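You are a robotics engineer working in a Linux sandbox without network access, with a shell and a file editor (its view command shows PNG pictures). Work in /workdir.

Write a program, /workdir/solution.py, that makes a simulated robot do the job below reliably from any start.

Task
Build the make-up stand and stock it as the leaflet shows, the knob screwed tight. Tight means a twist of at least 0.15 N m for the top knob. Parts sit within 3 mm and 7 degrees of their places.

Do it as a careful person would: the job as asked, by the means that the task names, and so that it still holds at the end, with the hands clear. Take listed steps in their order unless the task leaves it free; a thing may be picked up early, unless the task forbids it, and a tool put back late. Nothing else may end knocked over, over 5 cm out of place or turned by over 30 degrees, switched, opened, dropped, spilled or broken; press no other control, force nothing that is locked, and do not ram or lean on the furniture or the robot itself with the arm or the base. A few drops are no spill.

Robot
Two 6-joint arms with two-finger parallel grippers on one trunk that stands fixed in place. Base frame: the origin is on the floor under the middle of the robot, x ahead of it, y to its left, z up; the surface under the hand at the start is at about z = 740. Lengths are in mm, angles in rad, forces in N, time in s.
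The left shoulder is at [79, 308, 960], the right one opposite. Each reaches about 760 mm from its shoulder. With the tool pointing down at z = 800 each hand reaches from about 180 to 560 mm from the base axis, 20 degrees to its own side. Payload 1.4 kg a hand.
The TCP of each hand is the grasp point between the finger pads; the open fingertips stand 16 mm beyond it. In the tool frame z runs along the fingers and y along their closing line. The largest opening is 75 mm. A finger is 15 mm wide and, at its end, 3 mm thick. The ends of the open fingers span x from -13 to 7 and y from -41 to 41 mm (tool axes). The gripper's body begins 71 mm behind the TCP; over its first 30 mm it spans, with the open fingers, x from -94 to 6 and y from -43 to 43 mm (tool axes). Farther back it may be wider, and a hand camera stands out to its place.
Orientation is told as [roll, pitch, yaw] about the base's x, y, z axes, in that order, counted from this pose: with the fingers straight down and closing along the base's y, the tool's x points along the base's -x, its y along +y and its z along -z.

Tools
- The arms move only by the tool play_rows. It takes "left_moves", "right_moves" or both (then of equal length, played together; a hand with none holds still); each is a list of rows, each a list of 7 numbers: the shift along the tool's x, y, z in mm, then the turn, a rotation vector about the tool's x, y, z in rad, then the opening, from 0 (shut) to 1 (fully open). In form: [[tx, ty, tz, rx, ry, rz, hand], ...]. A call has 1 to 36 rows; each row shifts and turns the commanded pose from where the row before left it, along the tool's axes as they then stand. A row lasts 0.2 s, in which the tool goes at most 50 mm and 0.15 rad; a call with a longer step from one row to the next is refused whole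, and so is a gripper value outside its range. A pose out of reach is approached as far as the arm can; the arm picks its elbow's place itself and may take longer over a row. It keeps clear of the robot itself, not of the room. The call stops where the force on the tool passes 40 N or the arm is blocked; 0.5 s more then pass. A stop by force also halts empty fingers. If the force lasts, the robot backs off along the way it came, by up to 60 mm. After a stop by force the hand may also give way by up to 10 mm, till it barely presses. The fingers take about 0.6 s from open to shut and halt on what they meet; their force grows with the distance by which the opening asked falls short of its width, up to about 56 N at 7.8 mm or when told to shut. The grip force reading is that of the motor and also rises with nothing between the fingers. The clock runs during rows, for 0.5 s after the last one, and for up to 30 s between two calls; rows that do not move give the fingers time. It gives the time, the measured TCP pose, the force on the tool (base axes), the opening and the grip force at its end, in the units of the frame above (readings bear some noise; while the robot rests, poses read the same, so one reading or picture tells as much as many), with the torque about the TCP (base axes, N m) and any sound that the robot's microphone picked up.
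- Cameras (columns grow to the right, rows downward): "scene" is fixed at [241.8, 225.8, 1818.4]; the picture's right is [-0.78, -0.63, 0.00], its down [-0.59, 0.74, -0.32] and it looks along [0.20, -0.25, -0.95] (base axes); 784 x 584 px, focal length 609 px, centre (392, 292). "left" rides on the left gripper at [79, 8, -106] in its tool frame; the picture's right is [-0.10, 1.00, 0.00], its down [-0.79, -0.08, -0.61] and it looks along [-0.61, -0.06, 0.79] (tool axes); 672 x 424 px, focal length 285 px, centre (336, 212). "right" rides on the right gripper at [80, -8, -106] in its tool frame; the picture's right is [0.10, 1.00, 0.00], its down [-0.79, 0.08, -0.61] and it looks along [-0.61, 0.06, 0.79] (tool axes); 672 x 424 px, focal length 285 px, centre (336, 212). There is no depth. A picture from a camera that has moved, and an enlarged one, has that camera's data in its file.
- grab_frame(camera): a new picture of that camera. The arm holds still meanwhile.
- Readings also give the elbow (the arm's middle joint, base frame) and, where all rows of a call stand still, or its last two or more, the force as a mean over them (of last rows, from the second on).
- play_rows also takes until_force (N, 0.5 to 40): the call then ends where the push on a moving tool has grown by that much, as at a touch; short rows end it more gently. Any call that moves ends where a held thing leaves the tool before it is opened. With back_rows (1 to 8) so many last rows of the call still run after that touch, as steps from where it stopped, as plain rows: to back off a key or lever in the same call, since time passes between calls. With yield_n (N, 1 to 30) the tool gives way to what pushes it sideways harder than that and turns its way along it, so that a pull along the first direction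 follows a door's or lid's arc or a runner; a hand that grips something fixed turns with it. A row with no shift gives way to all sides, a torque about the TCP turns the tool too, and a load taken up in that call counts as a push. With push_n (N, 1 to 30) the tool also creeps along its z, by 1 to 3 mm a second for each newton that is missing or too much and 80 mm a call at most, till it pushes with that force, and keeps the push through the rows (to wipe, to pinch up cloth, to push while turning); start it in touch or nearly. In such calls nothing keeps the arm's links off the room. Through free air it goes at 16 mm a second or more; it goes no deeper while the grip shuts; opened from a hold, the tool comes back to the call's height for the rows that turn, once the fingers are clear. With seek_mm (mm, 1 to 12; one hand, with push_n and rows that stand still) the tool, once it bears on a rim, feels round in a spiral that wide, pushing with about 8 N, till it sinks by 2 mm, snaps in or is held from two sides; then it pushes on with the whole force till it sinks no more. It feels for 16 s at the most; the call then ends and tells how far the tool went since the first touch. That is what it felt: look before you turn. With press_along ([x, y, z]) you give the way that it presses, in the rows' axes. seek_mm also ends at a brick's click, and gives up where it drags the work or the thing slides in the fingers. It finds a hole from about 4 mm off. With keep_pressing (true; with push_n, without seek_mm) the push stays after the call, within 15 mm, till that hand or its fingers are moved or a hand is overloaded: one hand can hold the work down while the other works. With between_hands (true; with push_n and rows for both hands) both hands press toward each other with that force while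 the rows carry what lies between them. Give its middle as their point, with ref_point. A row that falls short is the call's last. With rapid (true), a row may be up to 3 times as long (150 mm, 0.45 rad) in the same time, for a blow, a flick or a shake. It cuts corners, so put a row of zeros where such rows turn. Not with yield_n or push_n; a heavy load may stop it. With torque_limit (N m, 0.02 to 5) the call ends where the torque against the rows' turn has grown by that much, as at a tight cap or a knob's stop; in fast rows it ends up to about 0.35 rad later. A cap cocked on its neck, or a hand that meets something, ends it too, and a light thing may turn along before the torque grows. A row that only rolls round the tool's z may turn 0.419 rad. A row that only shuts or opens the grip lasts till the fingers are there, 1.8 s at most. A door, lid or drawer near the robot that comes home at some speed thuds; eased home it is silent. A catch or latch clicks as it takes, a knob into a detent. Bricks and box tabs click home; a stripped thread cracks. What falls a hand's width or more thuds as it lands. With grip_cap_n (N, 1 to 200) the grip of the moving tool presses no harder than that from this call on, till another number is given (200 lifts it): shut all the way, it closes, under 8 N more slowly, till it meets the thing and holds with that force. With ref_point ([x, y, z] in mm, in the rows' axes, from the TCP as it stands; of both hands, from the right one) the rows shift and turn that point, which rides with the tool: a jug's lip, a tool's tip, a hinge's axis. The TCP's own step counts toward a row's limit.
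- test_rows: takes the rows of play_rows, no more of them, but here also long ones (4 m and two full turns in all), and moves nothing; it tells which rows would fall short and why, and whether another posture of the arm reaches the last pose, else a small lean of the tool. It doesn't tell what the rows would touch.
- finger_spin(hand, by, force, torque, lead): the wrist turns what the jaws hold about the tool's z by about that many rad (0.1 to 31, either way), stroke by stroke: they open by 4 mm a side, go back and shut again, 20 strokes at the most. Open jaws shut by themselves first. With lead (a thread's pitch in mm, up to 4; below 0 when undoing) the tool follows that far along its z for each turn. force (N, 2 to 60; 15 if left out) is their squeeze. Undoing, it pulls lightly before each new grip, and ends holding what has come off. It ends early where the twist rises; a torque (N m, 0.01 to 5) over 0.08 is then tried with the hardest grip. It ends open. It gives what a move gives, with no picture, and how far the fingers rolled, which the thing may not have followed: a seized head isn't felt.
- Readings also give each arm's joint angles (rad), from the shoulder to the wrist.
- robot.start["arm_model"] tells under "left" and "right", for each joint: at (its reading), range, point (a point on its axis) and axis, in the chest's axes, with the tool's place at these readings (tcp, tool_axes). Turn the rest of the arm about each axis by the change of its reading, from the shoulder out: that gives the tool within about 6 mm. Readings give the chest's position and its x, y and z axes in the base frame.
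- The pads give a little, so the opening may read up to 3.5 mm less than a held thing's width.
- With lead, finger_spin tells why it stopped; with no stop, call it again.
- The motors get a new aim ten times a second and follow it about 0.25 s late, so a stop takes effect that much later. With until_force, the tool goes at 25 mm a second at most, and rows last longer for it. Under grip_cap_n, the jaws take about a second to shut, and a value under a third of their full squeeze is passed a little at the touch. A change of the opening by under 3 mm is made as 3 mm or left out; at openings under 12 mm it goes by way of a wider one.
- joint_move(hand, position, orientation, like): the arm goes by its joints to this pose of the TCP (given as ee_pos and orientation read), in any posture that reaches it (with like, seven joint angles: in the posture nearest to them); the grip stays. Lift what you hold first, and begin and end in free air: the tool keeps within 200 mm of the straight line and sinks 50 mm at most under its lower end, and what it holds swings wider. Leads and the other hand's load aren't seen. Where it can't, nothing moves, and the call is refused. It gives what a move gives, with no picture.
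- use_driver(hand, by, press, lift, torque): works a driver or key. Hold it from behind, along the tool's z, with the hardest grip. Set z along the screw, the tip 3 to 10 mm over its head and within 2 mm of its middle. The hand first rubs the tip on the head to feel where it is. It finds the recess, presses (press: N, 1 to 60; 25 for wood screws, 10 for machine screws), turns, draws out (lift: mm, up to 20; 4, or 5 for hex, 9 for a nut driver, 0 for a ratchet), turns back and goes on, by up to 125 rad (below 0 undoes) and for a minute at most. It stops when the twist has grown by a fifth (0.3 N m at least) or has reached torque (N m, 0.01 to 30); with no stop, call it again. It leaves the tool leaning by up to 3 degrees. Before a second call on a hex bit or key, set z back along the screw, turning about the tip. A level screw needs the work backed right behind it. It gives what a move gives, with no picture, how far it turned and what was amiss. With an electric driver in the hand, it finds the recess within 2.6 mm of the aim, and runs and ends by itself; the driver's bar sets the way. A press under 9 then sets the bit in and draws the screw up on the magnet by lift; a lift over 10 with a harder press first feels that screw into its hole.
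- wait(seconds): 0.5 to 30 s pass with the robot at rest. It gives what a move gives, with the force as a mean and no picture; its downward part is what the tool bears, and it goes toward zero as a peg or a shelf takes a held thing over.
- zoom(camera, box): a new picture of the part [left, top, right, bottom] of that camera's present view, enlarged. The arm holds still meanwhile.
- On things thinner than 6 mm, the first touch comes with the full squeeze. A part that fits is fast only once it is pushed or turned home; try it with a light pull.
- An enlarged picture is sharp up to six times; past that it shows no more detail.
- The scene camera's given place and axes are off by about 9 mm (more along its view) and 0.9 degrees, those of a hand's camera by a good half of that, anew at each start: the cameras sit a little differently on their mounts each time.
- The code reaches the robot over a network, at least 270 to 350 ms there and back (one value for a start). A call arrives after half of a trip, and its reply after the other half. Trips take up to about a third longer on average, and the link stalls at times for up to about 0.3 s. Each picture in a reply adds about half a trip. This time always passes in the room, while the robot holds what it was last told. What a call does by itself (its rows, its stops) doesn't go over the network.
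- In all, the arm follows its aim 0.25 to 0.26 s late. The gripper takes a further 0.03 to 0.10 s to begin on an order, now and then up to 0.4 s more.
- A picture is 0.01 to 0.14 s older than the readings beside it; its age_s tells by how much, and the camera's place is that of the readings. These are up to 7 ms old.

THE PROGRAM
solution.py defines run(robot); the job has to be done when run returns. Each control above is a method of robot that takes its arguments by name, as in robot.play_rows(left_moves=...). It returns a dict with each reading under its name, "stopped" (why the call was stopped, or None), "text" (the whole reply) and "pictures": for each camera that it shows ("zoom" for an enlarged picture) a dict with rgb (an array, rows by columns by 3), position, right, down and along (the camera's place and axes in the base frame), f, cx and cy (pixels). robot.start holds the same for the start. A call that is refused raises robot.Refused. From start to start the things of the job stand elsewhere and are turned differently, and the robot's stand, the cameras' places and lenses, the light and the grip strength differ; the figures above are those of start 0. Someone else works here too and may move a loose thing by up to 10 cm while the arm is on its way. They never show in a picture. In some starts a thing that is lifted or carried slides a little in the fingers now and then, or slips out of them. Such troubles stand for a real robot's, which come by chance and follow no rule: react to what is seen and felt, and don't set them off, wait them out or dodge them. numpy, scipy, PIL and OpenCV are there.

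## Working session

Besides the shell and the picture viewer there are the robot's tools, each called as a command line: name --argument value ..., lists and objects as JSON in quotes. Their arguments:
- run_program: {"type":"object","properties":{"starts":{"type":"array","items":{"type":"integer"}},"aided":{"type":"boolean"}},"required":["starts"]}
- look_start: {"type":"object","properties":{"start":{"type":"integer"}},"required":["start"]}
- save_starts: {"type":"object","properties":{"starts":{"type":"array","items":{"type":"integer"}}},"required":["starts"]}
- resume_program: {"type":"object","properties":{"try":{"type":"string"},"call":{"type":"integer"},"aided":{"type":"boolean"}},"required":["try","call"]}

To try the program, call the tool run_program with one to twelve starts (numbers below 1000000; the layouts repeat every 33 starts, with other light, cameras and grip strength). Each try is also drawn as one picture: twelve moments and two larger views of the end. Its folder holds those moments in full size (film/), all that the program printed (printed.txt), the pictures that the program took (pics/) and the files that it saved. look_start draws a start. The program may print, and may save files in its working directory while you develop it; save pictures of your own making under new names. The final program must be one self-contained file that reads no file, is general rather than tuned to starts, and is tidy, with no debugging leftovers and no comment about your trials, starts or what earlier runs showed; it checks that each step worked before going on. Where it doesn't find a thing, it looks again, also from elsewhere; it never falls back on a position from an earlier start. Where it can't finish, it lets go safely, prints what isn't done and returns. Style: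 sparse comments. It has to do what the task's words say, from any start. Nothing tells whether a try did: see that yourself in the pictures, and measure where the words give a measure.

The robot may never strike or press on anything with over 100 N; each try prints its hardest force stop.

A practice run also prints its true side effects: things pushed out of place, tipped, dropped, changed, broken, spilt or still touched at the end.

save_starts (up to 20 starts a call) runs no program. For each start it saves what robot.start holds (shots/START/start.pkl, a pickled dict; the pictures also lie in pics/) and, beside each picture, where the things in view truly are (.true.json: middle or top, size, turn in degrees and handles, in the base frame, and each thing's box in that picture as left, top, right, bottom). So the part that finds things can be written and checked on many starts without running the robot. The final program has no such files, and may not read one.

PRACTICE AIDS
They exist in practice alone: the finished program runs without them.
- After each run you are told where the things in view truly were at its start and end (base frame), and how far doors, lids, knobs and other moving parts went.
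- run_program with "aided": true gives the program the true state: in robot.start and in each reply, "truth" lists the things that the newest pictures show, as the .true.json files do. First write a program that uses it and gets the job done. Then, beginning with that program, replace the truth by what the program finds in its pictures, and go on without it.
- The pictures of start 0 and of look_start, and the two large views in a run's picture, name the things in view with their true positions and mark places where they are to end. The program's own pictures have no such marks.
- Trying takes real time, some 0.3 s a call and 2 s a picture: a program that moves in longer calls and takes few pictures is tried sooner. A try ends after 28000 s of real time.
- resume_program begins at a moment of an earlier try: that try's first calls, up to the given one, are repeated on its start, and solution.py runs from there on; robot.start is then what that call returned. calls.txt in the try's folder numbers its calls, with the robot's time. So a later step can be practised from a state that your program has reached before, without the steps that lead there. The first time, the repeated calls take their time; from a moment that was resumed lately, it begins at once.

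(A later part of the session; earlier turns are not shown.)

```bash
cd /workdir/src; cat kin.py vis.py
```

```text
from collections import namedtuple

import numpy as np
from scipy.spatial.transform import Rotation as Rot

DOWN = np.diag([-1.0, 1.0, -1.0])
UP = np.array([0.0, 0.0, 1.0])
SIDE = {"left": 1.0, "right": -1.0}
DEG = np.pi / 180


def about(axis, a):
    i, j = (axis + 1) % 3, (axis + 2) % 3
    R = np.zeros(np.shape(a) + (3, 3))
    R[..., axis, axis] = 1
    R[..., i, i] = R[..., j, j] = np.cos(a)
    R[..., j, i] = np.sin(a)
    R[..., i, j] = -R[..., j, i]
    return R


def rx(a):
    return about(0, a)


def ry(a):
    return about(1, a)


def rz(a):
    return about(2, a)


def pose(R=None, p=(0, 0, 0)):
    R = np.eye(3) if R is None else R
    T = np.zeros(np.broadcast_shapes(R.shape[:-2], np.shape(p)[:-1]) + (4, 4))
    T[..., :3, :3], T[..., :3, 3], T[..., 3, 3] = R, p, 1
    return T


def inv(T):
    R = np.swapaxes(T[..., :3, :3], -1, -2)
    return pose(R, -(R @ T[..., :3, 3:])[..., 0])


def apply(T, pts):
    if T.ndim == 2:
        return np.asarray(pts, float) @ T[:3, :3].T + T[:3, 3]
    return np.asarray(pts, float) @ np.swapaxes(T[..., :3, :3], -1, -2) + T[..., None, :3, 3]


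def expm(v):
    return Rot.from_rotvec(np.array(v)).as_matrix()


def logm(R):
    return Rot.from_matrix(R).as_rotvec()


def nudge(T, x):
    x = np.asarray(x, float)
    return T @ pose(expm(x[..., 3:]), x[..., :3])


def offset(A, B):
    D = inv(A) @ B
    return np.concatenate([D[..., :3, 3], logm(D[..., :3, :3])], -1)


def adjoint(T):
    """Turns a twist in T's own axes into the same motion in its parent's."""
    R = T[:3, :3]
    return np.block([[R, np.cross(T[:3, 3], R.T).T], [np.zeros((3, 3)), R]])


def raised(T, height):
    return pose(None, np.multiply.outer(height, UP)) @ T


def heading(T):
    return np.arctan2(T[..., 1, 0], T[..., 0, 0])


def tilt(T):
    return np.arccos(np.clip(T[..., 2, 2], -1, 1))


def norm(v):
    return np.linalg.norm(v, axis=-1)


def wrap(a, period=2 * np.pi):
    return (a + period / 2) % period - period / 2


def tool_axes(yaw, lean):
    """Fingers leaning forward by lean from straight down, closing along a level line."""
    return rz(yaw) @ ry(-np.asarray(lean)) @ DOWN


def read_pose(reply, hand):
    r, p, y = reply[hand + "_orientation"]
    return pose(rz(y) @ ry(p) @ rx(r) @ DOWN, reply[hand + "_ee_pos"])


LOW = np.array([-2.58, -1.535, 0.035, -1.535, 0.035, -2.059])
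HIGH = np.array([3.01, 2.059, 3.054, 1.535, 3.106, 2.059])
UPPER, FORE, WRIST, HAND, OFFSET = 264.0, np.hypot(245.0, 60.0), 74.0, 166.25, 44.0
CRANK = np.arctan2(60.0, 245.0)


def shoulder(hand):
    return np.array([60, 300 * SIDE[hand], 960])


def forward(hand, q):
    """Frames of the six joints' links and of the tool."""
    s, q = SIDE[hand], np.moveaxis(np.asarray(q), -1, 0)
    T1 = pose(rz(-s * q[0]), shoulder(hand))
    T2 = T1 @ pose(ry(q[1]), (20, 0, 0))
    T3 = T2 @ pose(ry(q[2] - np.pi / 2), (0, 0, UPPER))
    T4 = T3 @ pose(ry(q[3]), (245, 0, 60))
    T5 = T4 @ pose(rz(s * (q[4] - np.pi / 2)), (WRIST, 0, 0))
    T6 = T5 @ pose(rx(-s * q[5]))
    return [T1, T2, T3, T4, T5, T6, T6 @ pose(ry(np.pi / 2), (HAND, 0, -OFFSET))]


def solve(hand, T):
    """Joint angles for tool poses (elbow up) and their least distance from a limit; below 0 is out of reach."""
    s = SIDE[hand]
    w = T[..., :3, 3] - HAND * T[..., :3, 2] - OFFSET * T[..., :3, 0] - shoulder(hand)
    turn = np.arctan2(w[..., 1], w[..., 0])
    R = rz(-turn) @ T[..., :3, :3]
    swing = np.arcsin(np.clip(R[..., 1, 2], -1, 1))
    pitch = np.arctan2(-R[..., 2, 2], R[..., 0, 2])
    roll = rz(-swing) @ ry(-pitch) @ R @ ry(-np.pi / 2)
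    a = norm(w[..., :2]) - 20 - WRIST * np.cos(pitch)
    b = w[..., 2] + WRIST * np.sin(pitch)
    d = np.hypot(a, b)
    bend = np.arccos(np.clip((d * d - UPPER ** 2 - FORE ** 2) / (2 * UPPER * FORE), -1, 1))
    q1 = np.arctan2(a, b) - np.arctan2(FORE * np.sin(bend), UPPER + FORE * np.cos(bend))
    q2 = bend + CRANK
    q = np.stack([-s * turn, q1, q2, pitch - q1 - q2 + np.pi / 2, np.pi / 2 + s * swing,
                  -s * np.arctan2(roll[..., 2, 1], roll[..., 1, 1])], -1)
    return q, np.minimum(np.minimum(q - LOW, HIGH - q).min(-1) - 0.07, (UPPER + FORE - d) / 100)
from functools import cached_property, lru_cache
from itertools import permutations

import cv2
import numpy as np
from kin import *

CHANNELS = {"light": (1 / 3, 1 / 3, 1 / 3), "green": (-1, 2, -1), "red": (1.2, -1.2, 0), "gold": (0.6, 0.6, -1.2)}
NAMES = list(CHANNELS)
CUBE = np.array([(x, y, z) for x in (-1, 1) for y in (-1, 1) for z in (-1, 1)], float)
# Ranges of brightness, red over green and green over blue.
TINTS = {"white": ((1.15, 9), (-0.1, 0.1), (-0.1, 0.1)), "pink": ((0.25, 9), (0.09, 0.6), (-0.1, 0.16)),
         "red": ((0, 1.2), (0.5, 9), (-0.2, 0.18)), "navy": ((0, 0.6), (-0.25, 0.15), (-9, -0.05)),
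         "gold": ((0.2, 9), (0.04, 0.45), (0.17, 9)), "green": ((0.15, 9), (-9, -0.07), (0.03, 9))}


class View:
    """One picture with its lens; T is the camera's given pose, mask marks what the robot hides."""

    def __init__(self, pic, white=None):
        self.rgb = np.asarray(pic["rgb"])
        self.h, self.w = self.rgb.shape[:2]
        self.f = float(pic["f"])
        self.c = np.array([pic["cx"], pic["cy"]], float) - 0.5
        axes = np.array([pic["right"], pic["down"], pic["along"]], float).T
        self.T = pose(Rot.from_matrix(axes).as_matrix(), pic["position"])
        self.mask = np.zeros((self.h, self.w), np.uint8)
        img = self.rgb.astype(np.float32)
        if white is None:
            px = img[::4, ::4].reshape(-1, 3)
            px = px[px.sum(1) >= np.median(px.sum(1))]
            white = np.median(px / (px.mean(1, keepdims=True) + 1), 0) + 1e-3
        self.white = white
        self.img = img / np.float32(white)
        small = cv2.resize(self.img.mean(2), None, fx=0.125, fy=0.125, interpolation=cv2.INTER_AREA)
        self.level = cv2.resize(cv2.GaussianBlur(small, (0, 0), 2.5), (self.w, self.h)) + 10
        self.grey = np.median(small) + 1
        self.cache = {}

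    def project(self, pts):
        pts = np.asarray(pts, float)
        return pts[..., :2] / np.maximum(pts[..., 2:], 1.0) * self.f + self.c

    def ray(self, uv):
        uv = np.asarray(uv, float)
        return np.concatenate([(uv - self.c) / self.f, np.ones(uv.shape[:-1] + (1,))], -1)

    def shows(self, pts, margin=3, masked=True):
        u, v = self.project(pts).T
        ok = (pts[:, 2] > 15) & (u > margin) & (v > margin) & (u < self.w - 1 - margin) & (v < self.h - 1 - margin)
        if masked:
            ok[ok] = self.mask[v[ok].round().astype(int), u[ok].round().astype(int)] == 0
        return ok

    def cover(self, pts, grow):
        """Masks the hull of these points, widened by grow mm."""
        pts = pts[pts[:, 2] > 10]
        if len(pts) > 2:
            hull = cv2.convexHull(np.clip(self.project(pts), -9000, 9000).astype(np.int32))
            cv2.fillConvexPoly(self.mask, hull, 1)
            cv2.polylines(self.mask, [hull], True, 1, int(2 * grow * self.f / np.median(pts[:, 2])) + 3)

    def blot(self, pts, radii):
        for (u, v), z, r in zip(np.clip(self.project(pts), -9000, 9000), pts[:, 2], radii):
            if z > r + 5:
                cv2.circle(self.mask, (int(u), int(v)), int(r * self.f / z) + 1, 1, -1)

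    def slopes(self, k, blur):
        if (k, blur) not in self.cache:
            img = cv2.GaussianBlur(self.img @ np.float32(CHANNELS[NAMES[k]]), (0, 0), blur)
            self.cache[k, blur] = cv2.merge(
                [cv2.Sobel(img, cv2.CV_32F, *d) * (blur * 2.5 / 8) / self.level for d in ((1, 0), (0, 1))])
        return self.cache[k, blur]


def sample(img, uv):
    uv = uv.astype(np.float32)
    return cv2.remap(img, uv[..., 0], uv[..., 1], cv2.INTER_LINEAR, borderMode=cv2.BORDER_CONSTANT)


def table(n, *cols):
    return np.hstack([np.broadcast_to(np.atleast_2d(c), (n, np.atleast_2d(c).shape[1])) for c in cols]).astype(float)


class Shape:
    """Solids, and edges across which a colour channel falls (sign 1), rises (-1) or just changes (0)."""

    def __init__(self, channel="light", sign=1, period=None, soft=0.0):
        self.tubes, self.boxes, self.flanks = [], [], []
        self.marks, self.corners = np.zeros((0, 11)), np.zeros((0, 15))
        self.period, self.soft, self.rough, self.patches = period, soft, None, []
        self.ink(channel, sign)

    def ink(self, channel, sign=1):
        self.pen = (NAMES.index(channel), sign)

    def edge(self, pts, along, out, face, fillet):
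        """With a second face, the edge counts only where it forms the outline."""
        if face is None:
            self.marks = np.vstack([self.marks, table(len(pts), pts, along, out, self.pen)])
        else:
            self.corners = np.vstack([self.corners, table(len(pts), pts, along, out, self.pen, face, fillet)])

    def circle(self, r, z, out=1, face=None, fillet=0.0, at=(0, 0), n=None):
        n = n or int(np.clip(r * 1.5, 24, 90))
        a = (np.arange(n) + 0.5) * 2 * np.pi / n
        u = np.c_[np.cos(a), np.sin(a), 0 * a]
        self.edge(u * r + (*at, z), np.cross(UP, u), u * out if np.isscalar(out) else out + 1e-3 * u,
                  face and face * UP, fillet)

    def line(self, a, b, out, n=5, face=None, fillet=0.0):
        a, b = np.asarray(a, float), np.asarray(b, float)
        t = np.linspace(0.12, 0.88, n)[:, None]
        self.edge(a + t * (b - a), (b - a) / norm(b - a), out, face, fillet)

    def square(self, half, z, out=1):
        for k in range(4):
            R = rz(k * np.pi / 2)
            self.line(R @ (half, -half, z), R @ (half, half, z), R[:, 0] * out, 7)

    def tube(self, r, z0, z1, bore=0.0, at=(0, 0)):
        self.tubes.append((*at, z0, z1, r, bore))

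    def cup(self, r, z, bore, at=(0, 0)):
        self.tube(r, 0, z, bore, at)
        self.circle(r, z, at=at)
        self.circle(bore, z, -1, at=at)

    def drum(self, r, z0, z1, foot=None, head=None, n=10):
        """A round solid with its flanks, and the outline of each end for which a fillet is given."""
        self.tube(r, z0, z1)
        self.flanks.append((z0 + 0.12 * (z1 - z0), z1 - 0.12 * (z1 - z0), r, self.pen, n))
        for z, face, fillet in ((z0, -1, foot), (z1, 1, head)):
            if fillet is not None:
                self.circle(r, z, face=face, fillet=fillet, n=max(28, int(r * 1.5)))

    def box(self, middle, half, R=None):
        self.boxes.append((pose(R, middle), np.asarray(half, float)))

    def block(self, middle, half, fillet=0.0, gap=5.0, foot=True):
        """A box with its outline."""
        self.box(middle, half)
        E = np.eye(3)
        for i, j, k in ((0, 1, 2), (1, 2, 0), (2, 0, 1)):
            for a, b in ((1, 1), (1, -1), (-1, 1), (-1, -1)):
                p = middle + a * half[j] * E[j] + b * half[k] * E[k]
                if foot or p[2] >= middle[2]:
                    self.line(p - half[i] * E[i], p + half[i] * E[i], a * E[j], max(3, int(2 * half[i] / gap + 0.3)),
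                              b * E[k], fillet)

    def patch(self, tint, r, z0, z1=None):
        """Colour of a round side from z0 to z1, or of a level top at z0."""
        u = rz(np.arange(16) * np.pi / 8)[:, :, 0]
        if z1 is None:
            self.patches.append((tint, np.vstack([u * r, u * r / 2]) + z0 * UP, np.tile(UP, (32, 1))))
        else:
            self.patches.append((tint, np.vstack([u * r + z * UP for z in np.linspace(z0, z1, 4)]), np.tile(u, (4, 1))))

    @cached_property
    def bounds(self):
        """Radius and height of an upright cylinder that holds the solids."""
        rims = [(np.hypot(x, y) + r, z1) for x, y, _, z1, r, _ in self.tubes]
        for T, half in self.boxes:
            rims += [(np.hypot(x, y), z) for x, y, z in apply(T, CUBE * half)]
        return np.max(rims, 0)

    @cached_property
    def skin(self):
        pts = np.vstack([self.marks[:, :3], self.corners[:, :3]])
        pts = pts[np.linspace(0, len(pts) - 1, 50).astype(int)]
        return np.vstack([pts, pts * (1, 1, 0)])

    def outline(self, eye):
        """Rows of point, direction, outward, channel and sign as seen from eye, and which of them exist."""
        C = self.corners
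        a, b, fillet = C[:, 6:9], C[:, 11:14], C[:, 14:]
        n = np.cross(C[:, 3:6], eye - C[:, :3] + fillet * (a + b))
        n *= np.sign((n * (a + b)).sum(1, keepdims=True)) / (norm(n)[:, None] + 1e-9)
        rows = [self.marks, np.c_[C[:, :3] + fillet * (n - a - b), C[:, 3:6], n, C[:, 9:11]]]
        for z0, z1, r, pen, count in self.flanks:
            for side in (-1, 1):
                turn = np.arctan2(eye[1], eye[0]) + side * np.arccos(min(r / (np.hypot(*eye[:2]) + 1e-9), 1.0))
                u = rz(turn)[:, 0]
                rows.append(table(count, u * r + np.linspace(z0, z1, count)[:, None] * UP, UP, u, pen))
        E = np.vstack(rows)
        real = np.ones(len(E), bool)
        real[len(self.marks):][:len(C)] = np.minimum((n * a).sum(1), (n * b).sum(1)) > 0
        return E, real

    def hides(self, pts, eye, grow=0.0):
        d = eye - pts
        length = norm(d)
        d = d / length[:, None]
        d = np.where(np.abs(d) < 1e-9, 1e-9, d)
        hit = np.zeros(len(pts), bool)
        for T, half in self.boxes:
            p, v = (pts - T[:3, 3]) @ T[:3, :3], d @ T[:3, :3] + 1e-12
            a, b = (-half - grow - p) / v, (half + grow - p) / v
            hit |= np.minimum(np.maximum(a, b).min(1), length) - np.maximum(np.minimum(a, b).max(1), 0) > 0.4
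        flat = d[:, 0] ** 2 + d[:, 1] ** 2
        for x, y, z0, z1, r, bore in self.tubes:
            p = pts[:, :2] - (x, y)
            mid = -(p * d[:, :2]).sum(1) / flat
            miss = (p * p).sum(1) - mid ** 2 * flat
            a, b = (z0 - grow - pts[:, 2]) / d[:, 2], (z1 + grow - pts[:, 2]) / d[:, 2]
            lo, hi = np.maximum(np.minimum(a, b), 0), np.minimum(np.maximum(a, b), length)

            def chord(radius):
                w = np.sqrt(np.maximum(radius ** 2 - miss, 0) / flat)
                return np.maximum(np.minimum(hi, mid + w) - np.maximum(lo, mid - w), 0)

            hit |= chord(r + grow - 0.15) - (chord(bore - grow) if bore else 0) > 0.4
        return hit

    def distance(self, pts):
        """Signed distance from the solids."""
        best = np.full(len(pts), np.inf)
        gaps = [np.abs((pts - T[:3, 3]) @ T[:3, :3]) - half for T, half in self.boxes]
        for x, y, z0, z1, r, bore in self.tubes:
            rho = np.hypot(pts[:, 0] - x, pts[:, 1] - y)
            gaps.append(np.c_[np.maximum(rho - r, bore - rho if bore else -r), np.maximum(z0 - pts[:, 2], pts[:, 2] - z1)])
        for g in gaps:
            best = np.minimum(best, norm(np.maximum(g, 0)) + np.minimum(g.max(1), 0))
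        return best


def seen_edges(view, shape, T, screens=()):
    """Edges of a shape at T (camera axes) that nothing hides."""
    eye = inv(T)[:3, 3]
    E, real = shape.outline(eye)
    E = E[real & view.shows(apply(T, E[:, :3]))]
    E = E[~shape.hides(E[:, :3], eye, -shape.soft)]
    for other, U, grow in screens:
        if len(E):
            E = E[~other.hides(apply(inv(U) @ T, E[:, :3]), inv(U)[:3, 3], grow)]
    return E


def colour(view, shape, T, screens=()):
    """How well the picture shows the shape's colours, from 0 to 1."""
    eye, shares = inv(T)[:3, 3], []
    for tint, pts, out in shape.patches:
        P = apply(T, pts)
        ok = view.shows(P) & (((eye - pts) * out).sum(1) > 0.25 * norm(eye - pts)) & ~shape.hides(pts, eye, -1.0)
        for other, U, grow in screens:
            ok &= ~other.hides(apply(inv(U), P), inv(U)[:3, 3], grow)
        if ok.sum() >= 4:
            r, g, b = sample(view.img, view.project(P[ok])[:, None])[:, 0].T
            mean = (r + g + b) / 3
            values = (mean / view.grey, (r - g) / (mean + 8), (g - b) / (mean + 8))
            shares.append(np.all([(lo < v) & (v < hi) for v, (lo, hi) in zip(values, TINTS[tint])], 0).mean())
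    return np.mean(shares) if shares else 0.5 if shape.patches else 1.0


def in_picture(view, E, T):
    P = apply(T, E[:, :3])
    uv = view.project(P)
    along = view.project(P + 0.1 * E[:, 3:6] @ T[:3, :3].T) - uv
    out = view.project(P + 0.1 * E[:, 6:9] @ T[:3, :3].T) - uv
    n = np.c_[-along[:, 1], along[:, 0]] / (norm(along)[:, None] + 1e-9)
    return P, uv, n * np.where((n * out).sum(1) < 0, -1, 1)[:, None]


def strength(view, E, n, uv, blur):
    """How much each edge shows at the pixels uv (edges by trials), from 0 to 1."""
    out = np.zeros(uv.shape[:2], np.float32)
    for k in np.unique(E[:, 9]).astype(int):
        m = E[:, 9] == k
        g = sample(view.slopes(k, blur), uv[m])
        nx, ny, sign = (a.astype(np.float32)[:, None] for a in (n[m, 0], n[m, 1], E[m, 10]))
        fall = -(g[..., 0] * nx + g[..., 1] * ny)
        fall = np.where(sign == 0, np.abs(fall), np.maximum(fall * sign, 0))
        fall *= (fall ** 2 / (g[..., 0] ** 2 + g[..., 1] ** 2 + 1e-6)) ** 2
        out[m] = fall / (fall + 0.12)
    return out


def match(view, E, T, reach, blur):
    """For each edge the offset of the best nearby step in the picture along its normal, and its weight."""
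    P, uv, n = in_picture(view, E, T)
    step = blur * 0.7
    s = np.arange(-np.ceil(reach / step) - 1, np.ceil(reach / step) + 2) * step
    g = strength(view, E, n, uv[:, None] + n[:, None] * s[:, None], blur)
    a, b, c = g[:, :-2], g[:, 1:-1], g[:, 2:]
    peak = np.where((b >= a) & (b > c), b, 0) * np.exp(-(s[1:-1] / reach) ** 2)
    i, k = np.arange(len(E)), peak.argmax(1)
    a, b, c = a[i, k], b[i, k], c[i, k]
    off = s[1:-1][k] + step * np.clip(0.5 * (a - c) / np.minimum(a - 2 * b + c, -1e-9), -0.5, 0.5)
    return P, uv, n, off, np.where(peak[i, k] > 0.05, b, 0)


def pixel_rates(view, pts, T, n):
    """Pixels along n by which points of a shape move for each unit of its twist."""
    P = apply(T, pts)
    J = np.c_[n, -(n * P[:, :2]).sum(1) / P[:, 2]] * (view.f / P[:, 2:]) @ T[:3, :3]
    return np.c_[J, np.cross(pts, J)]


Fit = namedtuple("Fit", "T quality count info")


def fit(view, shape, T, prior, spread, screens=(), reaches=(5, 3, 2, 2)):
    """Pose of a shape (camera axes) from its edges; spread is the prior's covariance. All edges may lie a bit outward."""
    W = np.zeros((7, 7))
    W[:6, :6], W[6, 6] = np.linalg.inv(spread), (0.25 + 0.1 * view.f / T[2, 3]) ** -2
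    swell = 0.0
    for reach in reaches:
        E = seen_edges(view, shape, T, screens)
        if not len(E):
            return Fit(T, 0.0, 0, np.zeros((6, 6)))
        P, uv, n, off, w = match(view, E, T, reach, 1.0 if reach <= 4 else 1.6)
        goal = uv + n * off[:, None]
        for _ in range(3):
            r = ((goal - view.project(apply(T, E[:, :3]))) * n).sum(1) - swell
            J = np.c_[pixel_rates(view, E[:, :3], T, n), np.ones(len(E))]
            k = w / (1 + (r / (0.4 * reach)) ** 2) ** 2 / (0.4 * reach) ** 2
            H = J.T @ (J * k[:, None]) + W
            step = np.linalg.solve(H, J.T @ (k * r) + W @ np.r_[offset(T, prior), -swell])
            T, swell = nudge(T, step[:6]), swell + step[6]
    good = (np.abs(r) < 1.2 + 0.15 * view.f / P[:, 2]) & (w > 0.15)
    return Fit(T, good.mean(), len(good), (H - W)[:6, :6] - np.outer(H[6, :6], H[6, :6]) / H[6, 6])


def search(view, shape, poses, reach, screens=(), step=2.0, most=200):
    """Slides each pose over the picture by up to reach pixels; gives (score, pose), best first."""
    s = np.arange(-np.ceil(reach / step), np.ceil(reach / step) + 1) * step
    shifts = np.stack(np.meshgrid(s, s), -1).reshape(-1, 2)
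    results = []
    for T in poses:
        E = seen_edges(view, shape, T, screens)
        if len(E) < 8:
            continue
        E = E[np.linspace(0, len(E) - 1, min(len(E), most)).astype(int)]
        P, uv, n = in_picture(view, E, T)
        score = strength(view, E, n, uv[:, None] + shifts, max(1.0, 0.6 * step)).sum(0) / (len(E) + 6)
        k = score.argmax()
        centre = P.mean(0)
        moved = T.copy()
        moved[:3, 3] += view.ray(view.project(centre) + shifts[k]) * centre[2] - centre
        results.append((float(score[k]), moved))
    return sorted(results, key=lambda r: -r[0])


def register(view, shape, prior, spread, screens=(), grain=2.0):
    """Fits a shape after trying out the shifts, and the two other motions, that its spread allows."""
    E = seen_edges(view, shape, prior, screens)
    if len(E) < 10:
        return Fit(prior, 0.0, 0, np.zeros((6, 6)))
    values, axes = np.linalg.eigh(spread)
    L = axes * np.sqrt(np.maximum(values, 0))
    _, _, n = in_picture(view, E, prior)
    du, dv = (pixel_rates(view, E[:, :3], prior, np.tile(e, (len(E), 1))) @ L for e in np.eye(2))
    reach = 3 * max(norm(du.mean(0)), norm(dv.mean(0)))
    _, sizes, ways = np.linalg.svd((n[:, :1] * (du - du.mean(0)) + n[:, 1:] * (dv - dv.mean(0))) / np.sqrt(len(E)), False)
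    counts = np.minimum((2.5 * sizes[:2] / (1.5 * grain) + 0.3).astype(int), (8, 2))
    starts = [prior]
    if reach > 4 or counts.any():
        grid = np.stack(np.meshgrid(*(np.arange(-k, k + 1) * 2.5 / (k + 0.5) for k in counts)), -1).reshape(-1, 2)
        found = search(view, shape, nudge(prior, grid @ ways[:2] @ L.T), min(reach, 120), screens, max(grain, reach / 22))
        starts = [T for score, T in found[:3] if score > 0.85 * found[0][0]] or starts
    fits = [fit(view, shape, T, prior, spread, screens, (7, 5, 3, 2, 2) if reach > 20 else (5, 3, 2, 2)) for T in starts]
    return max(fits, key=lambda f: f.quality - 0.004 * surprise(offset(prior, f.T), spread))


def surprise(x, spread):
    return x @ np.linalg.solve(spread, x)


def scan(view, shape, camera, low, high, z, yaws=(0.0,), step=2.0, most=90):
    """Tries a shape all over a level rectangle; gives (score, pose in the world), best first."""
    V, results = inv(camera), []
    blocks = [(np.asarray(low, float), np.asarray(high, float))]
    while blocks:
        low, high = blocks.pop()
        middle = np.r_[(low + high) / 2, z]
        far = norm(middle - camera[:3, 3])
        k = (high - low).argmax()
        if high[k] - low[k] > max(0.16 * far, 30):
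            blocks += [(low, np.where(np.arange(2) == k, middle[:2], high)), (np.where(np.arange(2) == k, middle[:2], low), high)]
            continue
        pitch = max(step * far / view.f, 2.0)
        xs, ys = (np.arange(a + pitch / 2, b + pitch / 2, pitch) for a, b in zip(low, high))
        grid = np.stack(np.meshgrid(xs, ys, [z], indexing="ij"), -1).reshape(-1, 3)
        shifts = ((grid - middle) @ V[:3, :3].T).astype(np.float32)
        for yaw in yaws:
            T = V @ pose(rz(yaw), middle)
            E, real = shape.outline(inv(T)[:3, 3])
            E = E[real & (apply(T, E[:, :3])[:, 2] > 20)]
            E = E[~shape.hides(E[:, :3], inv(T)[:3, 3], -shape.soft)]
            if len(E) < 8 or not view.shows(apply(T, E[:, :3]), -60, False).any():
                continue
            E = E[np.linspace(0, len(E) - 1, min(len(E), most)).astype(int)]
            P, _, n = in_picture(view, E, T)
            uv = view.project(P[:, None] + shifts)
            clear = sample(1 - view.mask, uv)
            score = (strength(view, E, n, uv, min(round(0.6 * pitch * view.f / far, 0), 3.0)) * clear).sum(0) / (0.7 * clear.sum(0) + 0.3 * len(E))
            score = score.reshape(len(xs), len(ys)).astype(np.float32)
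            peaks = np.flatnonzero(score >= cv2.dilate(score, np.ones((7, 7), np.uint8)))
            for i in peaks[np.argsort(-score.flat[peaks])][:4]:
                results.append((float(score.flat[i]), pose(rz(yaw), grid[i])))
    return sorted(results, key=lambda r: -r[0])
```

```bash
cd /workdir/src; cat shapes.py world.py
```

```text
from vis import *

TABLE = 740.0
QUARTER = np.pi / 2


def large_tier(detail=True):
    s = Shape(period=QUARTER if detail else None)
    s.tube(88, 0, 4)
    s.cup(88, 20, 84)
    if not detail:
        return s
    s.rough = large_tier(False)
    s.box((0, 0, 10), (13, 13, 10))
    s.square(12.8, 20.3)
    s.square(6.4, 20.3, -1)
    for k in range(4):
        R = rz(k * QUARTER)
        s.cup(23.1, 9, 20.15, (R @ rz(np.pi / 4) @ (56, 0, 0))[:2])
        for a, b in ((13, 26.2), (67.7, 84)):
            for side in (-1, 1):
                s.box(R @ ((a + b) / 2, side * 4.7, 9), ((b - a) / 2, 1.8, 9), R)
                s.line(R @ (a, side * 6.6, 20.4), R @ (b, side * 6.6, 20.4), R[:, 1] * side, 4)
                s.line(R @ (a, side * 2.9, 17.9), R @ (b, side * 2.9, 17.9), -R[:, 1] * side, 4)
    return s


def small_tier(detail=True):
    s = Shape(period=QUARTER if detail else None)
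    s.tube(73, 0, 4)
    s.circle(73, 4)
    if not detail:
        return s
    s.rough = small_tier(False)
    s.box((0, 0, 13), (14, 14, 13))
    s.square(13.9, 26)
    s.square(6.3, 26, -1)
    for k in range(8):
        r, bore = (14.3, 11.0) if k % 2 else (17.85, 14.5)
        s.cup(r, 17.5, bore, (rz(k * np.pi / 4) @ (53, 0, 0))[:2])
    return s


def base(detail=True):
    s = Shape("light", 0, QUARTER if detail else None, soft=0.6)
    s.drum(65, 0, 12, foot=1, head=1, n=3)
    s.ink("gold")
    s.drum(3.9, 118, 132, head=1, n=6)
    s.patch("gold", 6, 25, 110)
    if detail:
        s.rough = base(False)
        s.block(np.array((0, 0, 65)), (5.8, 5.8, 53), 0.5, 3)
    else:
        s.drum(7, 12, 118, n=40)
    return s


def jar():
    s = Shape("red", soft=1)
    s.drum(19.3, 0, 24.3, foot=2)
    s.circle(19.6, 24.3, UP)
    s.ink("light")
    s.drum(19.55, 24.3, 38, head=2, n=5)
    s.circle(18.9, 37.6, n=20)
    s.patch("white", 15, 38)
    s.patch("pink", 19.3, 6, 20)
    return s


def varnish():
    s = Shape("red", soft=1)
    s.drum(13.3, 0, 34, foot=2, head=3)
    s.circle(8.3, 35.4, UP)
    s.ink("light", 0)
    s.drum(8.2, 34, 68, head=1, n=7)
    s.patch("white", 5, 68)
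    s.patch("red", 13.3, 18, 31)
    s.patch("red", 11.5, 34.5)
    return s


def lipstick():
    s = Shape("light", -1, soft=1)
    s.drum(10.05, 0, 72, foot=1, head=1.5, n=18)
    s.ink("gold")
    s.circle(10.2, 23.1, -UP)
    s.circle(10.2, 28.9, UP)
    s.patch("navy", 10, 36, 66)
    s.patch("navy", 7, 72)
    return s


def knob():
    s = Shape("gold", soft=1)
    s.drum(10.7, 0, 17, foot=0.5, n=6)
    s.drum(14.2, 17, 30, head=2.5, n=6)
    s.patch("gold", 14.2, 19, 27)
    s.patch("gold", 10, 30)
    return s


def panel():
    s = Shape("green", period=np.pi, soft=0.6)
    s.block(38 * UP, (34.55, 2.4, 38), 1)
    return s


RACK_SLOTS = [pose(None, (0, 38 * (k - 1.5), 8)) for k in range(4)]


@lru_cache
def rack(full=()):
    s = Shape("gold", period=np.pi, soft=0.6)
    s.block(4 * UP, (29.8, 70, 4), 0.5)
    for slot in RACK_SLOTS:
        s.ink("light", 0)
        for side in (-1, 1):
            s.box(slot[:3, 3] + (0, side * 6.1, 3), (30, 2.7, 11))
            for y, out in ((3.4, -1), (8.8, 1)):
                s.line(*apply(slot, [(-30, side * y, 14), (30, side * y, 14)]), (0, side * out, 0), 6)
    s.ink("green")
    for k in full:
        s.block(RACK_SLOTS[k][:3, 3] + 38 * UP, (34.55, 2.4, 38), 1, foot=False)
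    return s


def leaflet():
    s = Shape("light", 1, 2 * np.pi)
    R = ry(0.455)
    s.box(R @ (10, 0, 152), (10, 208, 156), R)
    s.line((0, -270, 0), (0, 270, 0), -R[:, 2], 40)
    s.ink("light", 0)
    for side in (-1, 1):
        s.line(R @ (0, side * 204, -30), R @ (0, side * 204, 330), (0, side, 0), 25)
    return s


SHAPES = {"large tier": large_tier(), "small tier": small_tier(), "base": base(), "jar": jar(), "varnish": varnish(),
          "lipstick": lipstick(), "knob": knob(), "panel": panel(), "rack": rack(), "leaflet": leaflet()}

# One finger, along the tool's z: thickness, and x of the back edge. The front edge stays near x = 7.
FINGER_Z = np.array([-66, -50, -40, -30, -22, -15, -8, 0, 7, 13, 16.0])
FINGER_THICK = np.array([26, 20.56, 16.54, 12.47, 9.21, 6.36, 5.08, 3.75, 2.55, 1.6, 1.5])
FINGER_BACK = np.array([-94, -64, -51, -42.4, -36, -30.4, -24.8, -18.45, -12.3, -7, -4.0])


def finger_outline(gap):
    s = Shape("light", -1)
    for side in (-1, 1):
        front = np.c_[7.2 - 0.012 * FINGER_Z, side * (gap / 2 + FINGER_THICK), FINGER_Z][1:-1]
        back = np.c_[FINGER_BACK, side * (gap / 2 + np.maximum(-FINGER_Z, 0) / 26), FINGER_Z][3:-1]
        for pts, out in ((front, (0, side, 0)), (back, (-1, 0, 0))):
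            for a, b in zip(pts, pts[1:]):
                s.line(a, b, out, 4)
        s.line((4.6, side * (gap / 2 + 0.3), 16), (4.6, side * (gap / 2 + 1.3), 16), UP, 6)
    return s


def finger_hulls(gap):
    """Convex pieces of the gripper as its own camera sees it."""
    hulls = [np.array([(x, y, z) for x in (8, -90) for y in (-45, 45) for z in (-58, -100)], float)]
    for side in (-1, 1):
        for part in (slice(0, 6), slice(5, 11)):
            z, t, back = FINGER_Z[part], FINGER_THICK[part], FINGER_BACK[part]
            front = np.where(z > 14, 4.6, 7.5)
            hulls.append(np.vstack([np.c_[x, side * (gap / 2 + y), z] for x, y in ((front, 0 * t), (front, t), (back, 0 * t))]))
    return hulls


@lru_cache(64)
def gripper_balls(gap):
    """Rows of place and radius that fill the fingers, the gripper's body and its camera."""
    z = np.r_[16, 13, 10, 7, 4:-31:-4, -34:-67:-6]
    thick, back = np.interp(z, FINGER_Z, FINGER_THICK), np.interp(z, FINGER_Z, FINGER_BACK)
    rows = []
    for zk, t, b in zip(z, thick, back):
        for x in np.linspace(b, 7 if zk < 14 else 4.6, 3 if zk > 0 else 5):
            rows += [(x, side * (gap / 2 + y), zk, 0) for side in (-1, 1) for y in ((t,) if t < 3 else (0, t))]
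    rows += [(x, y, zk, 14) for x in np.linspace(-82, -6, 5) for y in np.linspace(-40, 40, 5) for zk in (-76, -95)]
    rows += [(x, y, -118, 9) for x in range(10, 75, 12) for y in (-6, 6)]
    rows += [(*p, 5) for p in apply(pose(ry(-0.66), (87, 0, -115)), np.mgrid[-1:2, -1:2, -1:2].reshape(3, -1).T * (8, 16, 8))]
    return np.array(rows, float)


# For each link, rows of place and radius.
LINK_BALLS = {1: [(0, 0, z, 52) for z in np.linspace(-20, UPPER, 7)],
              2: [(x, 0, min(x, 60), 44) for x in np.linspace(0, 245, 8)],
              3: [(20, 0, 20, 40), (74, 0, 55, 40), (74, 0, 0, 40)],
              5: [(30, 0, 0, 38), (60, 0, 0, 42)]}


def link_balls(frames):
    return (np.concatenate([apply(frames[k], np.array(b)[:, :3]) for k, b in LINK_BALLS.items()], -2),
            np.array([row[3] for b in LINK_BALLS.values() for row in b], float))
from shapes import *

STATES = 240
RACKED = np.array([2, 0.4, 0.2, 0.02, 0.002, 0.01])
PLAY = np.array([0.12, 0.035, 0.035, 0.035, 0.035, 0.035]) * DEG
WOBBLE = np.array([0.7, 0.7, 0.7, 0.003, 0.003, 0.003])


class Filter:
    """A Kalman filter over the errors of the arms, the cameras and the things."""

    def __init__(self):
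        self.P = np.zeros((STATES, STATES))
        self.members, self.used = [], 0

    def claim(self, member, sigma):
        member.filter, member.at = self, slice(self.used, self.used + len(sigma))
        self.members.append(member)
        self.used += len(sigma)
        self.fade(member.at, 0, sigma)

    def fade(self, at, keep, sigma):
        self.P[at] *= keep
        self.P[:, at] *= keep
        self.P[at, at] += np.diag((1 - keep ** 2) * np.square(sigma))

    def spread(self, J):
        return J @ self.P @ J.T

    def learn(self, J, pull, shrink):
        K = self.P @ J.T
        self.P -= K @ shrink @ K.T
        self.P = (self.P + self.P.T) / 2
        for member in self.members:
            member.correct((K @ pull)[member.at])


class Frame:
    """An uncertain pose in a parent frame, or in the room."""

    def __init__(self, kalman, parent, T, sigma):
        self.parent, self.T = parent, T
        kalman.claim(self, sigma)

    def pose(self):
        return self.parent.pose() @ self.T if self.parent else self.T

    def rates(self):
        J = adjoint(inv(self.T)) @ self.parent.rates() if self.parent else np.zeros((6, STATES))
        J[:, self.at] += np.eye(6)
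        return J

    def correct(self, x):
        self.T = nudge(self.T, x)

    def within(self, other):
        """The pose in another frame, and how it depends on the filter's state."""
        if other is None:
            return self.pose(), self.rates()
        T = inv(other.pose()) @ self.pose()
        return T, self.rates() - adjoint(inv(T)) @ other.rates()

    def attach(self, parent):
        F = np.eye(STATES)
        self.T, F[self.at] = self.within(parent)
        self.parent, self.filter.P = parent, self.filter.spread(F)

    def reset(self, parent, T, sigma):
        self.parent, self.T = parent, T
        self.filter.fade(self.at, 0, sigma)

    def loosen(self, sigma, axes=np.eye(4)):
        A = adjoint(axes)
        self.filter.P[self.at, self.at] += A * np.square(sigma) @ A.T

    def constrain(self, other, T, sigma):
        """Takes it as known that this frame lies at T in the other."""
        now, J = self.within(other)
        W = np.linalg.inv(self.filter.spread(J) + np.diag(np.square(sigma)))
        self.filter.learn(J, W @ offset(now, T), W)

    def rides(self, other):
        return self is other or isinstance(self.parent, Frame) and self.parent.rides(other)


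class Joints:
    """The end of an arm as it truly stands: the joint readings with their offsets, sag and play."""

    def __init__(self, kalman, hand, q):
        self.hand, self.q, self.x = hand, q, np.zeros(15)
        kalman.claim(self, np.r_[np.array([1.5, 2, 2, 2, 2, 2, 0.6, 0.6, 0.6]) * DEG, PLAY])

    def basis(self, q):
        frames = forward(self.hand, q)
        weight = (frames[4][:3, 3] + frames[6][:3, 3]) / 2
        levers = [(weight - T[:3, 3]) @ frames[0][:3, 0] / 400 for T in frames[1:4]]
        return np.hstack([np.eye(6), np.eye(6)[:, 1:4] * levers, np.eye(6)])

    def true(self, q=None):
        q = self.q if q is None else q
        return q + self.basis(q) @ self.x

    def pose(self):
        return forward(self.hand, self.true())[-1]

    def rates(self):
        J = np.zeros((6, STATES))
        J[:, self.at] = offset(self.pose(), forward(self.hand, self.true() + 1e-5 * np.eye(6))[-1]).T / 1e-5 @ self.basis(self.q)
        return J

    def correct(self, x):
        self.x = self.x + x


class Hand:
    """What is known of one arm, its fingers and its camera."""

    def __init__(self, kalman, name, start):
        self.name, self.filter, self.read = name, kalman, read_pose(start, name)
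        self.gap = start[name + "_finger_gap"]
        self.joints = Joints(kalman, name, solve(name, self.read)[0])
        flange = Frame(kalman, self.joints, pose(), [1.5] * 3 + [0.005] * 3)
        self.tool = Frame(kalman, flange, pose(), WOBBLE)
        view = View(start["pictures"][name])
        self.mount = inv(self.read) @ view.T
        self.eye = Frame(kalman, self.tool, inv(self.find_fingers(view)), [0.3] * 3 + [0.002] * 3)

    def find_fingers(self, view):
        shape, given = finger_outline(self.gap), inv(self.mount)
        shifts = np.mgrid[-12:13:4, -12:13:4, -18:19:3].reshape(3, -1).T
        start = search(view, shape, given @ pose(None, shifts), 4)[0][1]
        found = fit(view, shape, start, given, np.diag([36, 36, 36, 6e-5, 6e-5, 6e-5]), reaches=(6, 5, 4, 3, 2, 2))
        return found.T if found.quality > 0.6 else given

    def moved_to(self, read):
        way = norm(offset(self.read, read) * (1, 1, 1, 150, 150, 150))
        if way > 0.25:
            self.read, self.joints.q = read, solve(self.name, read)[0]
            keep = np.exp(-way / 2)
            self.joints.x[9:] *= keep
            self.filter.fade(slice(self.joints.at.stop - 6, self.joints.at.stop), keep, PLAY)
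            keep = np.exp(-way / 200)
            self.tool.T = nudge(pose(), keep * offset(pose(), self.tool.T))
            self.filter.fade(self.tool.at, keep, WOBBLE)

    def balls(self):
        pts, radii = link_balls(forward(self.name, self.joints.true()))
        grip = gripper_balls(self.gap)
        return np.vstack([pts, apply(self.tool.pose(), grip[:, :3])]), np.r_[radii, grip[:, 3]]


class Thing(Frame):
    def __init__(self, kalman, kind, parent, T, sigma):
        super().__init__(kalman, parent, T, sigma)
        self.kind, self.shape = kind, SHAPES[kind]
        self.seat, self.lost = None, False

    def middle(self):
        return apply(self.pose(), UP * self.shape.bounds[1] / 2)

    def size(self):
        return np.hypot(self.shape.bounds[0], self.shape.bounds[1] / 2)


COUNTS = {"leaflet": 1, "large tier": 1, "rack": 1, "small tier": 1, "base": 1, "lipstick": 4, "varnish": 4, "jar": 4, "knob": 1}
TURNS = {"leaflet": np.arange(-24, 25, 4) * DEG, "rack": np.arange(0, 180, 9) * DEG}


class World:
    """Finds the things in pictures and keeps track of them."""

    def __init__(self, robot):
        self.robot, self.filter, self.things = robot, Filter(), []
        self.hands = {name: Hand(self.filter, name, robot.start) for name in SIDE}
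        self.eyes = {name: hand.eye for name, hand in self.hands.items()}
        self.eyes["scene"] = Frame(self.filter, None, View(robot.start["pictures"]["scene"]).T, [6, 6, 10] + [0.012] * 3)
        self.lenses = {name: View(robot.start["pictures"][name]) for name in self.eyes}

    def all(self, kind):
        return [t for t in self.things if t.kind == kind]

    def one(self, kind):
        return self.all(kind)[0]

    def note(self, reply):
        for name, hand in self.hands.items():
            hand.moved_to(read_pose(reply, name))
            hand.gap = reply[name + "_finger_gap"]

    def picture(self, camera, around=None):
        """Takes a picture; around gives points that an enlarged one has to hold."""
        lens = self.lenses[camera]
        if around is None:
            return self.view(camera, self.robot.grab_frame(camera=camera)["pictures"][camera])
        uv = np.clip(lens.project(apply(inv(self.eyes[camera].pose()), around)), 0, (lens.w, lens.h))
        full = np.array([lens.w, lens.h]) / 2
        half = full * np.clip((np.ptp(uv, axis=0) / 2 / full).max(), 0.17, 1)
        if half[0] > 0.9 * full[0]:
            return self.picture(camera)
        centre = np.clip((uv.min(0) + uv.max(0)) / 2, half, 2 * full - half)
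        box = [int(v) for v in (*(centre - half), *(centre + half))]
        return self.view(camera, self.robot.zoom(camera=camera, box=box)["pictures"]["zoom"])

    def view(self, camera, pic):
        view = View(pic, self.lenses[camera].white)
        view.eye = self.eyes[camera]
        if view.f > 1.2 * self.lenses[camera].f:
            view.grey = self.lenses[camera].grey
        if camera in self.hands:
            hand = self.hands[camera]
            hand.moved_to(view.T @ inv(hand.mount))
            for hull in finger_hulls(hand.gap):
                view.cover(apply(inv(hand.eye.T), hull), 0.8)
        for name, hand in self.hands.items():
            if name != camera:
                pts, radii = hand.balls()
                view.blot(apply(inv(view.eye.pose()), pts), radii + 8)
        return view

    def figure(self, thing):
        """The shape by which a thing is known, and the things that make it up."""
        if thing.kind != "rack":
            return thing.shape, [thing]
        panels = self.all("panel")
        full = tuple(k for k, t in enumerate(panels) if t.parent is thing)
        return rack(full), [thing] + [panels[k] for k in full]

    def screens(self, view, T, size, skip):
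        """What may hide a thing at T (camera axes)."""
        V, found = inv(view.eye.pose()), []
        for t in self.things:
            p, q = apply(V, t.middle()), T[:3, 3]
            along = np.clip(p @ q / (q @ q), 0, 1)
            if t not in skip and not t.lost and norm(p - along * q) < t.size() + 2 * size * along:
                found.append((t.shape, V @ t.pose(), 0.0 if t.shape.bounds[0] > 50 else 1.0))
        return found

    def measure(self, view, thing):
        """Refines a thing's pose from a picture: True if it is there, False if not, None if the picture can't tell."""
        (shape, parts), (T, J) = self.figure(thing), thing.within(view.eye)
        middle = apply(T, UP * shape.bounds[1] / 2)
        if middle[2] < 30:
            return None
        screens = self.screens(view, T, thing.size(), parts)
        way, dot = middle @ T[:3, :3] / norm(middle), middle[2] / view.f
        floor = np.zeros((6, 6))
        floor[:3, :3] = np.eye(3) * (0.15 + 0.3 * dot) ** 2 + np.outer(way, way) * (0.003 * norm(middle)) ** 2
        floor[3:, 3:] = np.eye(3) * ((0.15 + 0.2 * dot) / thing.size()) ** 2
        A = adjoint(pose(None, UP * shape.bounds[1] / 2))
        S = self.filter.spread(J) + A @ floor @ A.T
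        if not shape.rough and np.trace(S[:3, :3]) - way @ S[:3, :3] @ way > 250:
            return None
        found = register(view, shape, T, S, screens)
        self.trace(view, thing, shape, T, S, found, screens)
        E, real = shape.outline(inv(T)[:3, 3])
        share = found.count / max((~shape.hides(E[real, :3], inv(T)[:3, 3], -shape.soft)).sum(), 1)
        if found.count < 15 or share < 0.25 and found.count < 60:
            return None
        x = offset(T, found.T)
        if found.quality < 0.5 or surprise(x, S) > 30 or colour(view, shape, found.T, screens) < 0.3:
            return False if share > 0.6 else None
        self.filter.learn(J, np.linalg.solve(S, x), np.linalg.solve(np.eye(6) + found.info @ S, found.info))
        return True

    def trace(self, *args):
        pass

    def look(self, view, things=None):
        """Measures things in a picture, the large ones first; gives those that were seen."""
        results = {}
        for t in sorted(things or self.things, key=lambda t: (COUNTS.get(t.kind) != 1, -t.shape.bounds[0])):
            if not t.lost and t.kind != "leaflet":
                results[t] = self.measure(view, t)
        for t, there in results.items():
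            if there is False and t.parent is None and any(results.values()):
                results[t] = self.relocate(view, t)
        return [t for t, there in results.items() if there]

    def relocate(self, view, thing):
        here = thing.pose()[:2, 3]
        for _, _, T in self.candidates([(view, here - 130, here + 130)], thing.kind, thing):
            return self.settle(view, thing, T)
        return False

    def settle(self, view, thing, T):
        """Starts afresh with a thing that stands on the table and is seen at T (camera axes)."""
        thing.reset(view.eye, T, (4, 4, 4, 0.1, 0.1, 0.1))
        way = T[:3, 3] @ T[:3, :3] * 0.1
        self.filter.P[thing.at, thing.at][:3, :3] += np.outer(way, way)
        thing.attach(None)
        for _ in range(3):
            thing.constrain(None, pose(rz(heading(thing.T)), (*thing.T[:2, 3], TABLE)), (1e4, 1e4, 0.2, 0.002, 0.002, 1e2))
        thing.lost = False
        return self.measure(view, thing)

    def candidates(self, patches, kind, skip=None):
        """Where pictures, each of a rectangle of the table, show a thing of this kind that is not yet known; best first."""
        shape, parts = self.figure(skip) if skip else (rack((0, 1, 2, 3)) if kind == "rack" else SHAPES[kind], [])
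        found = []
        taken = [(t.pose()[:2, 3], t.shape.bounds[0]) for t in self.things
                 if t is not skip and not t.lost and t.parent is None and t.kind not in ("leaflet", "rack")]
        for view, low, high in patches:
            camera, tried = view.eye.pose(), []
            for score, T in scan(view, shape.rough or shape, camera, low, high, TABLE, TURNS.get(kind, (0.0,))):
                if score < 0.2 or len(tried) > 3 + 2 * COUNTS[kind]:
                    break
                if all(norm(T[:2, 3] - p) > r for p, r in tried + taken):
                    tried.append((T[:2, 3], 14))
                    T = inv(camera) @ T
                    screens = self.screens(view, T, shape.bounds[0], parts)
                    sigma = np.array([3, 3, 3, 0.015, 0.015, 0.33 if shape.period == QUARTER else 0.06])
                    f = register(view, shape, T, np.diag(sigma ** 2), screens)
                    quality, tint = f.quality * f.count / (f.count + 12), colour(view, shape, f.T, screens)
                    self.trace(view, kind, quality, tint, score, f.T)
                    if (quality > 0.44 and tint > 0.55) if COUNTS[kind] > 1 else (quality > 0.6 and tint > 0.45):
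                        found.append((quality + score, view, f.T))
        best = []
        for score, view, T in sorted(found, key=lambda f: -f[0]):
            eye, place = view.eye.pose()[:3, 3], apply(view.eye.pose(), T[:3, 3])
            place = (eye + (place - eye) * (TABLE - eye[2]) / (place[2] - eye[2]))[:2]
            if all(norm(place - p) > r + 0.6 * min(shape.bounds[0], 40) for p, r in taken):
                best.append((score, view, T))
                taken.append((place, shape.bounds[0]))
        return best

    def missing(self):
        return [kind for kind, count in COUNTS.items() if sum(not t.lost for t in self.all(kind)) < count]

    def discover(self, patches, kinds=COUNTS):
        """Searches pictures for whatever is missing."""
        for kind in (k for k in self.missing() if k in kinds):
            for _, view, T in self.candidates(patches, kind):
                if kind not in self.missing():
                    break
                lost = [t for t in self.all(kind) if t.lost]
                thing = lost[0] if lost else Thing(self.filter, kind, None, T, np.zeros(6))
                if not lost:
                    self.things.append(thing)
                    if kind == "rack":
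                        self.things += [Thing(self.filter, "panel", thing, slot, RACKED) for slot in RACK_SLOTS]
                self.settle(view, thing, T)

    def scan_table(self):
        """Goes over the table with the fixed camera, strip by strip."""
        if "leaflet" in self.missing():
            self.discover([(self.picture("scene"), (540, -350), (850, 350))], ["leaflet"])
        patches = []
        for y in (-450, -150, 150, 450):
            view = self.picture("scene", (530, y, TABLE + 40) + CUBE * (290, 200, 40))
            self.look(view)
            patches.append((view, (230, y - 170), (830, y + 170)))
        self.discover(patches)
```

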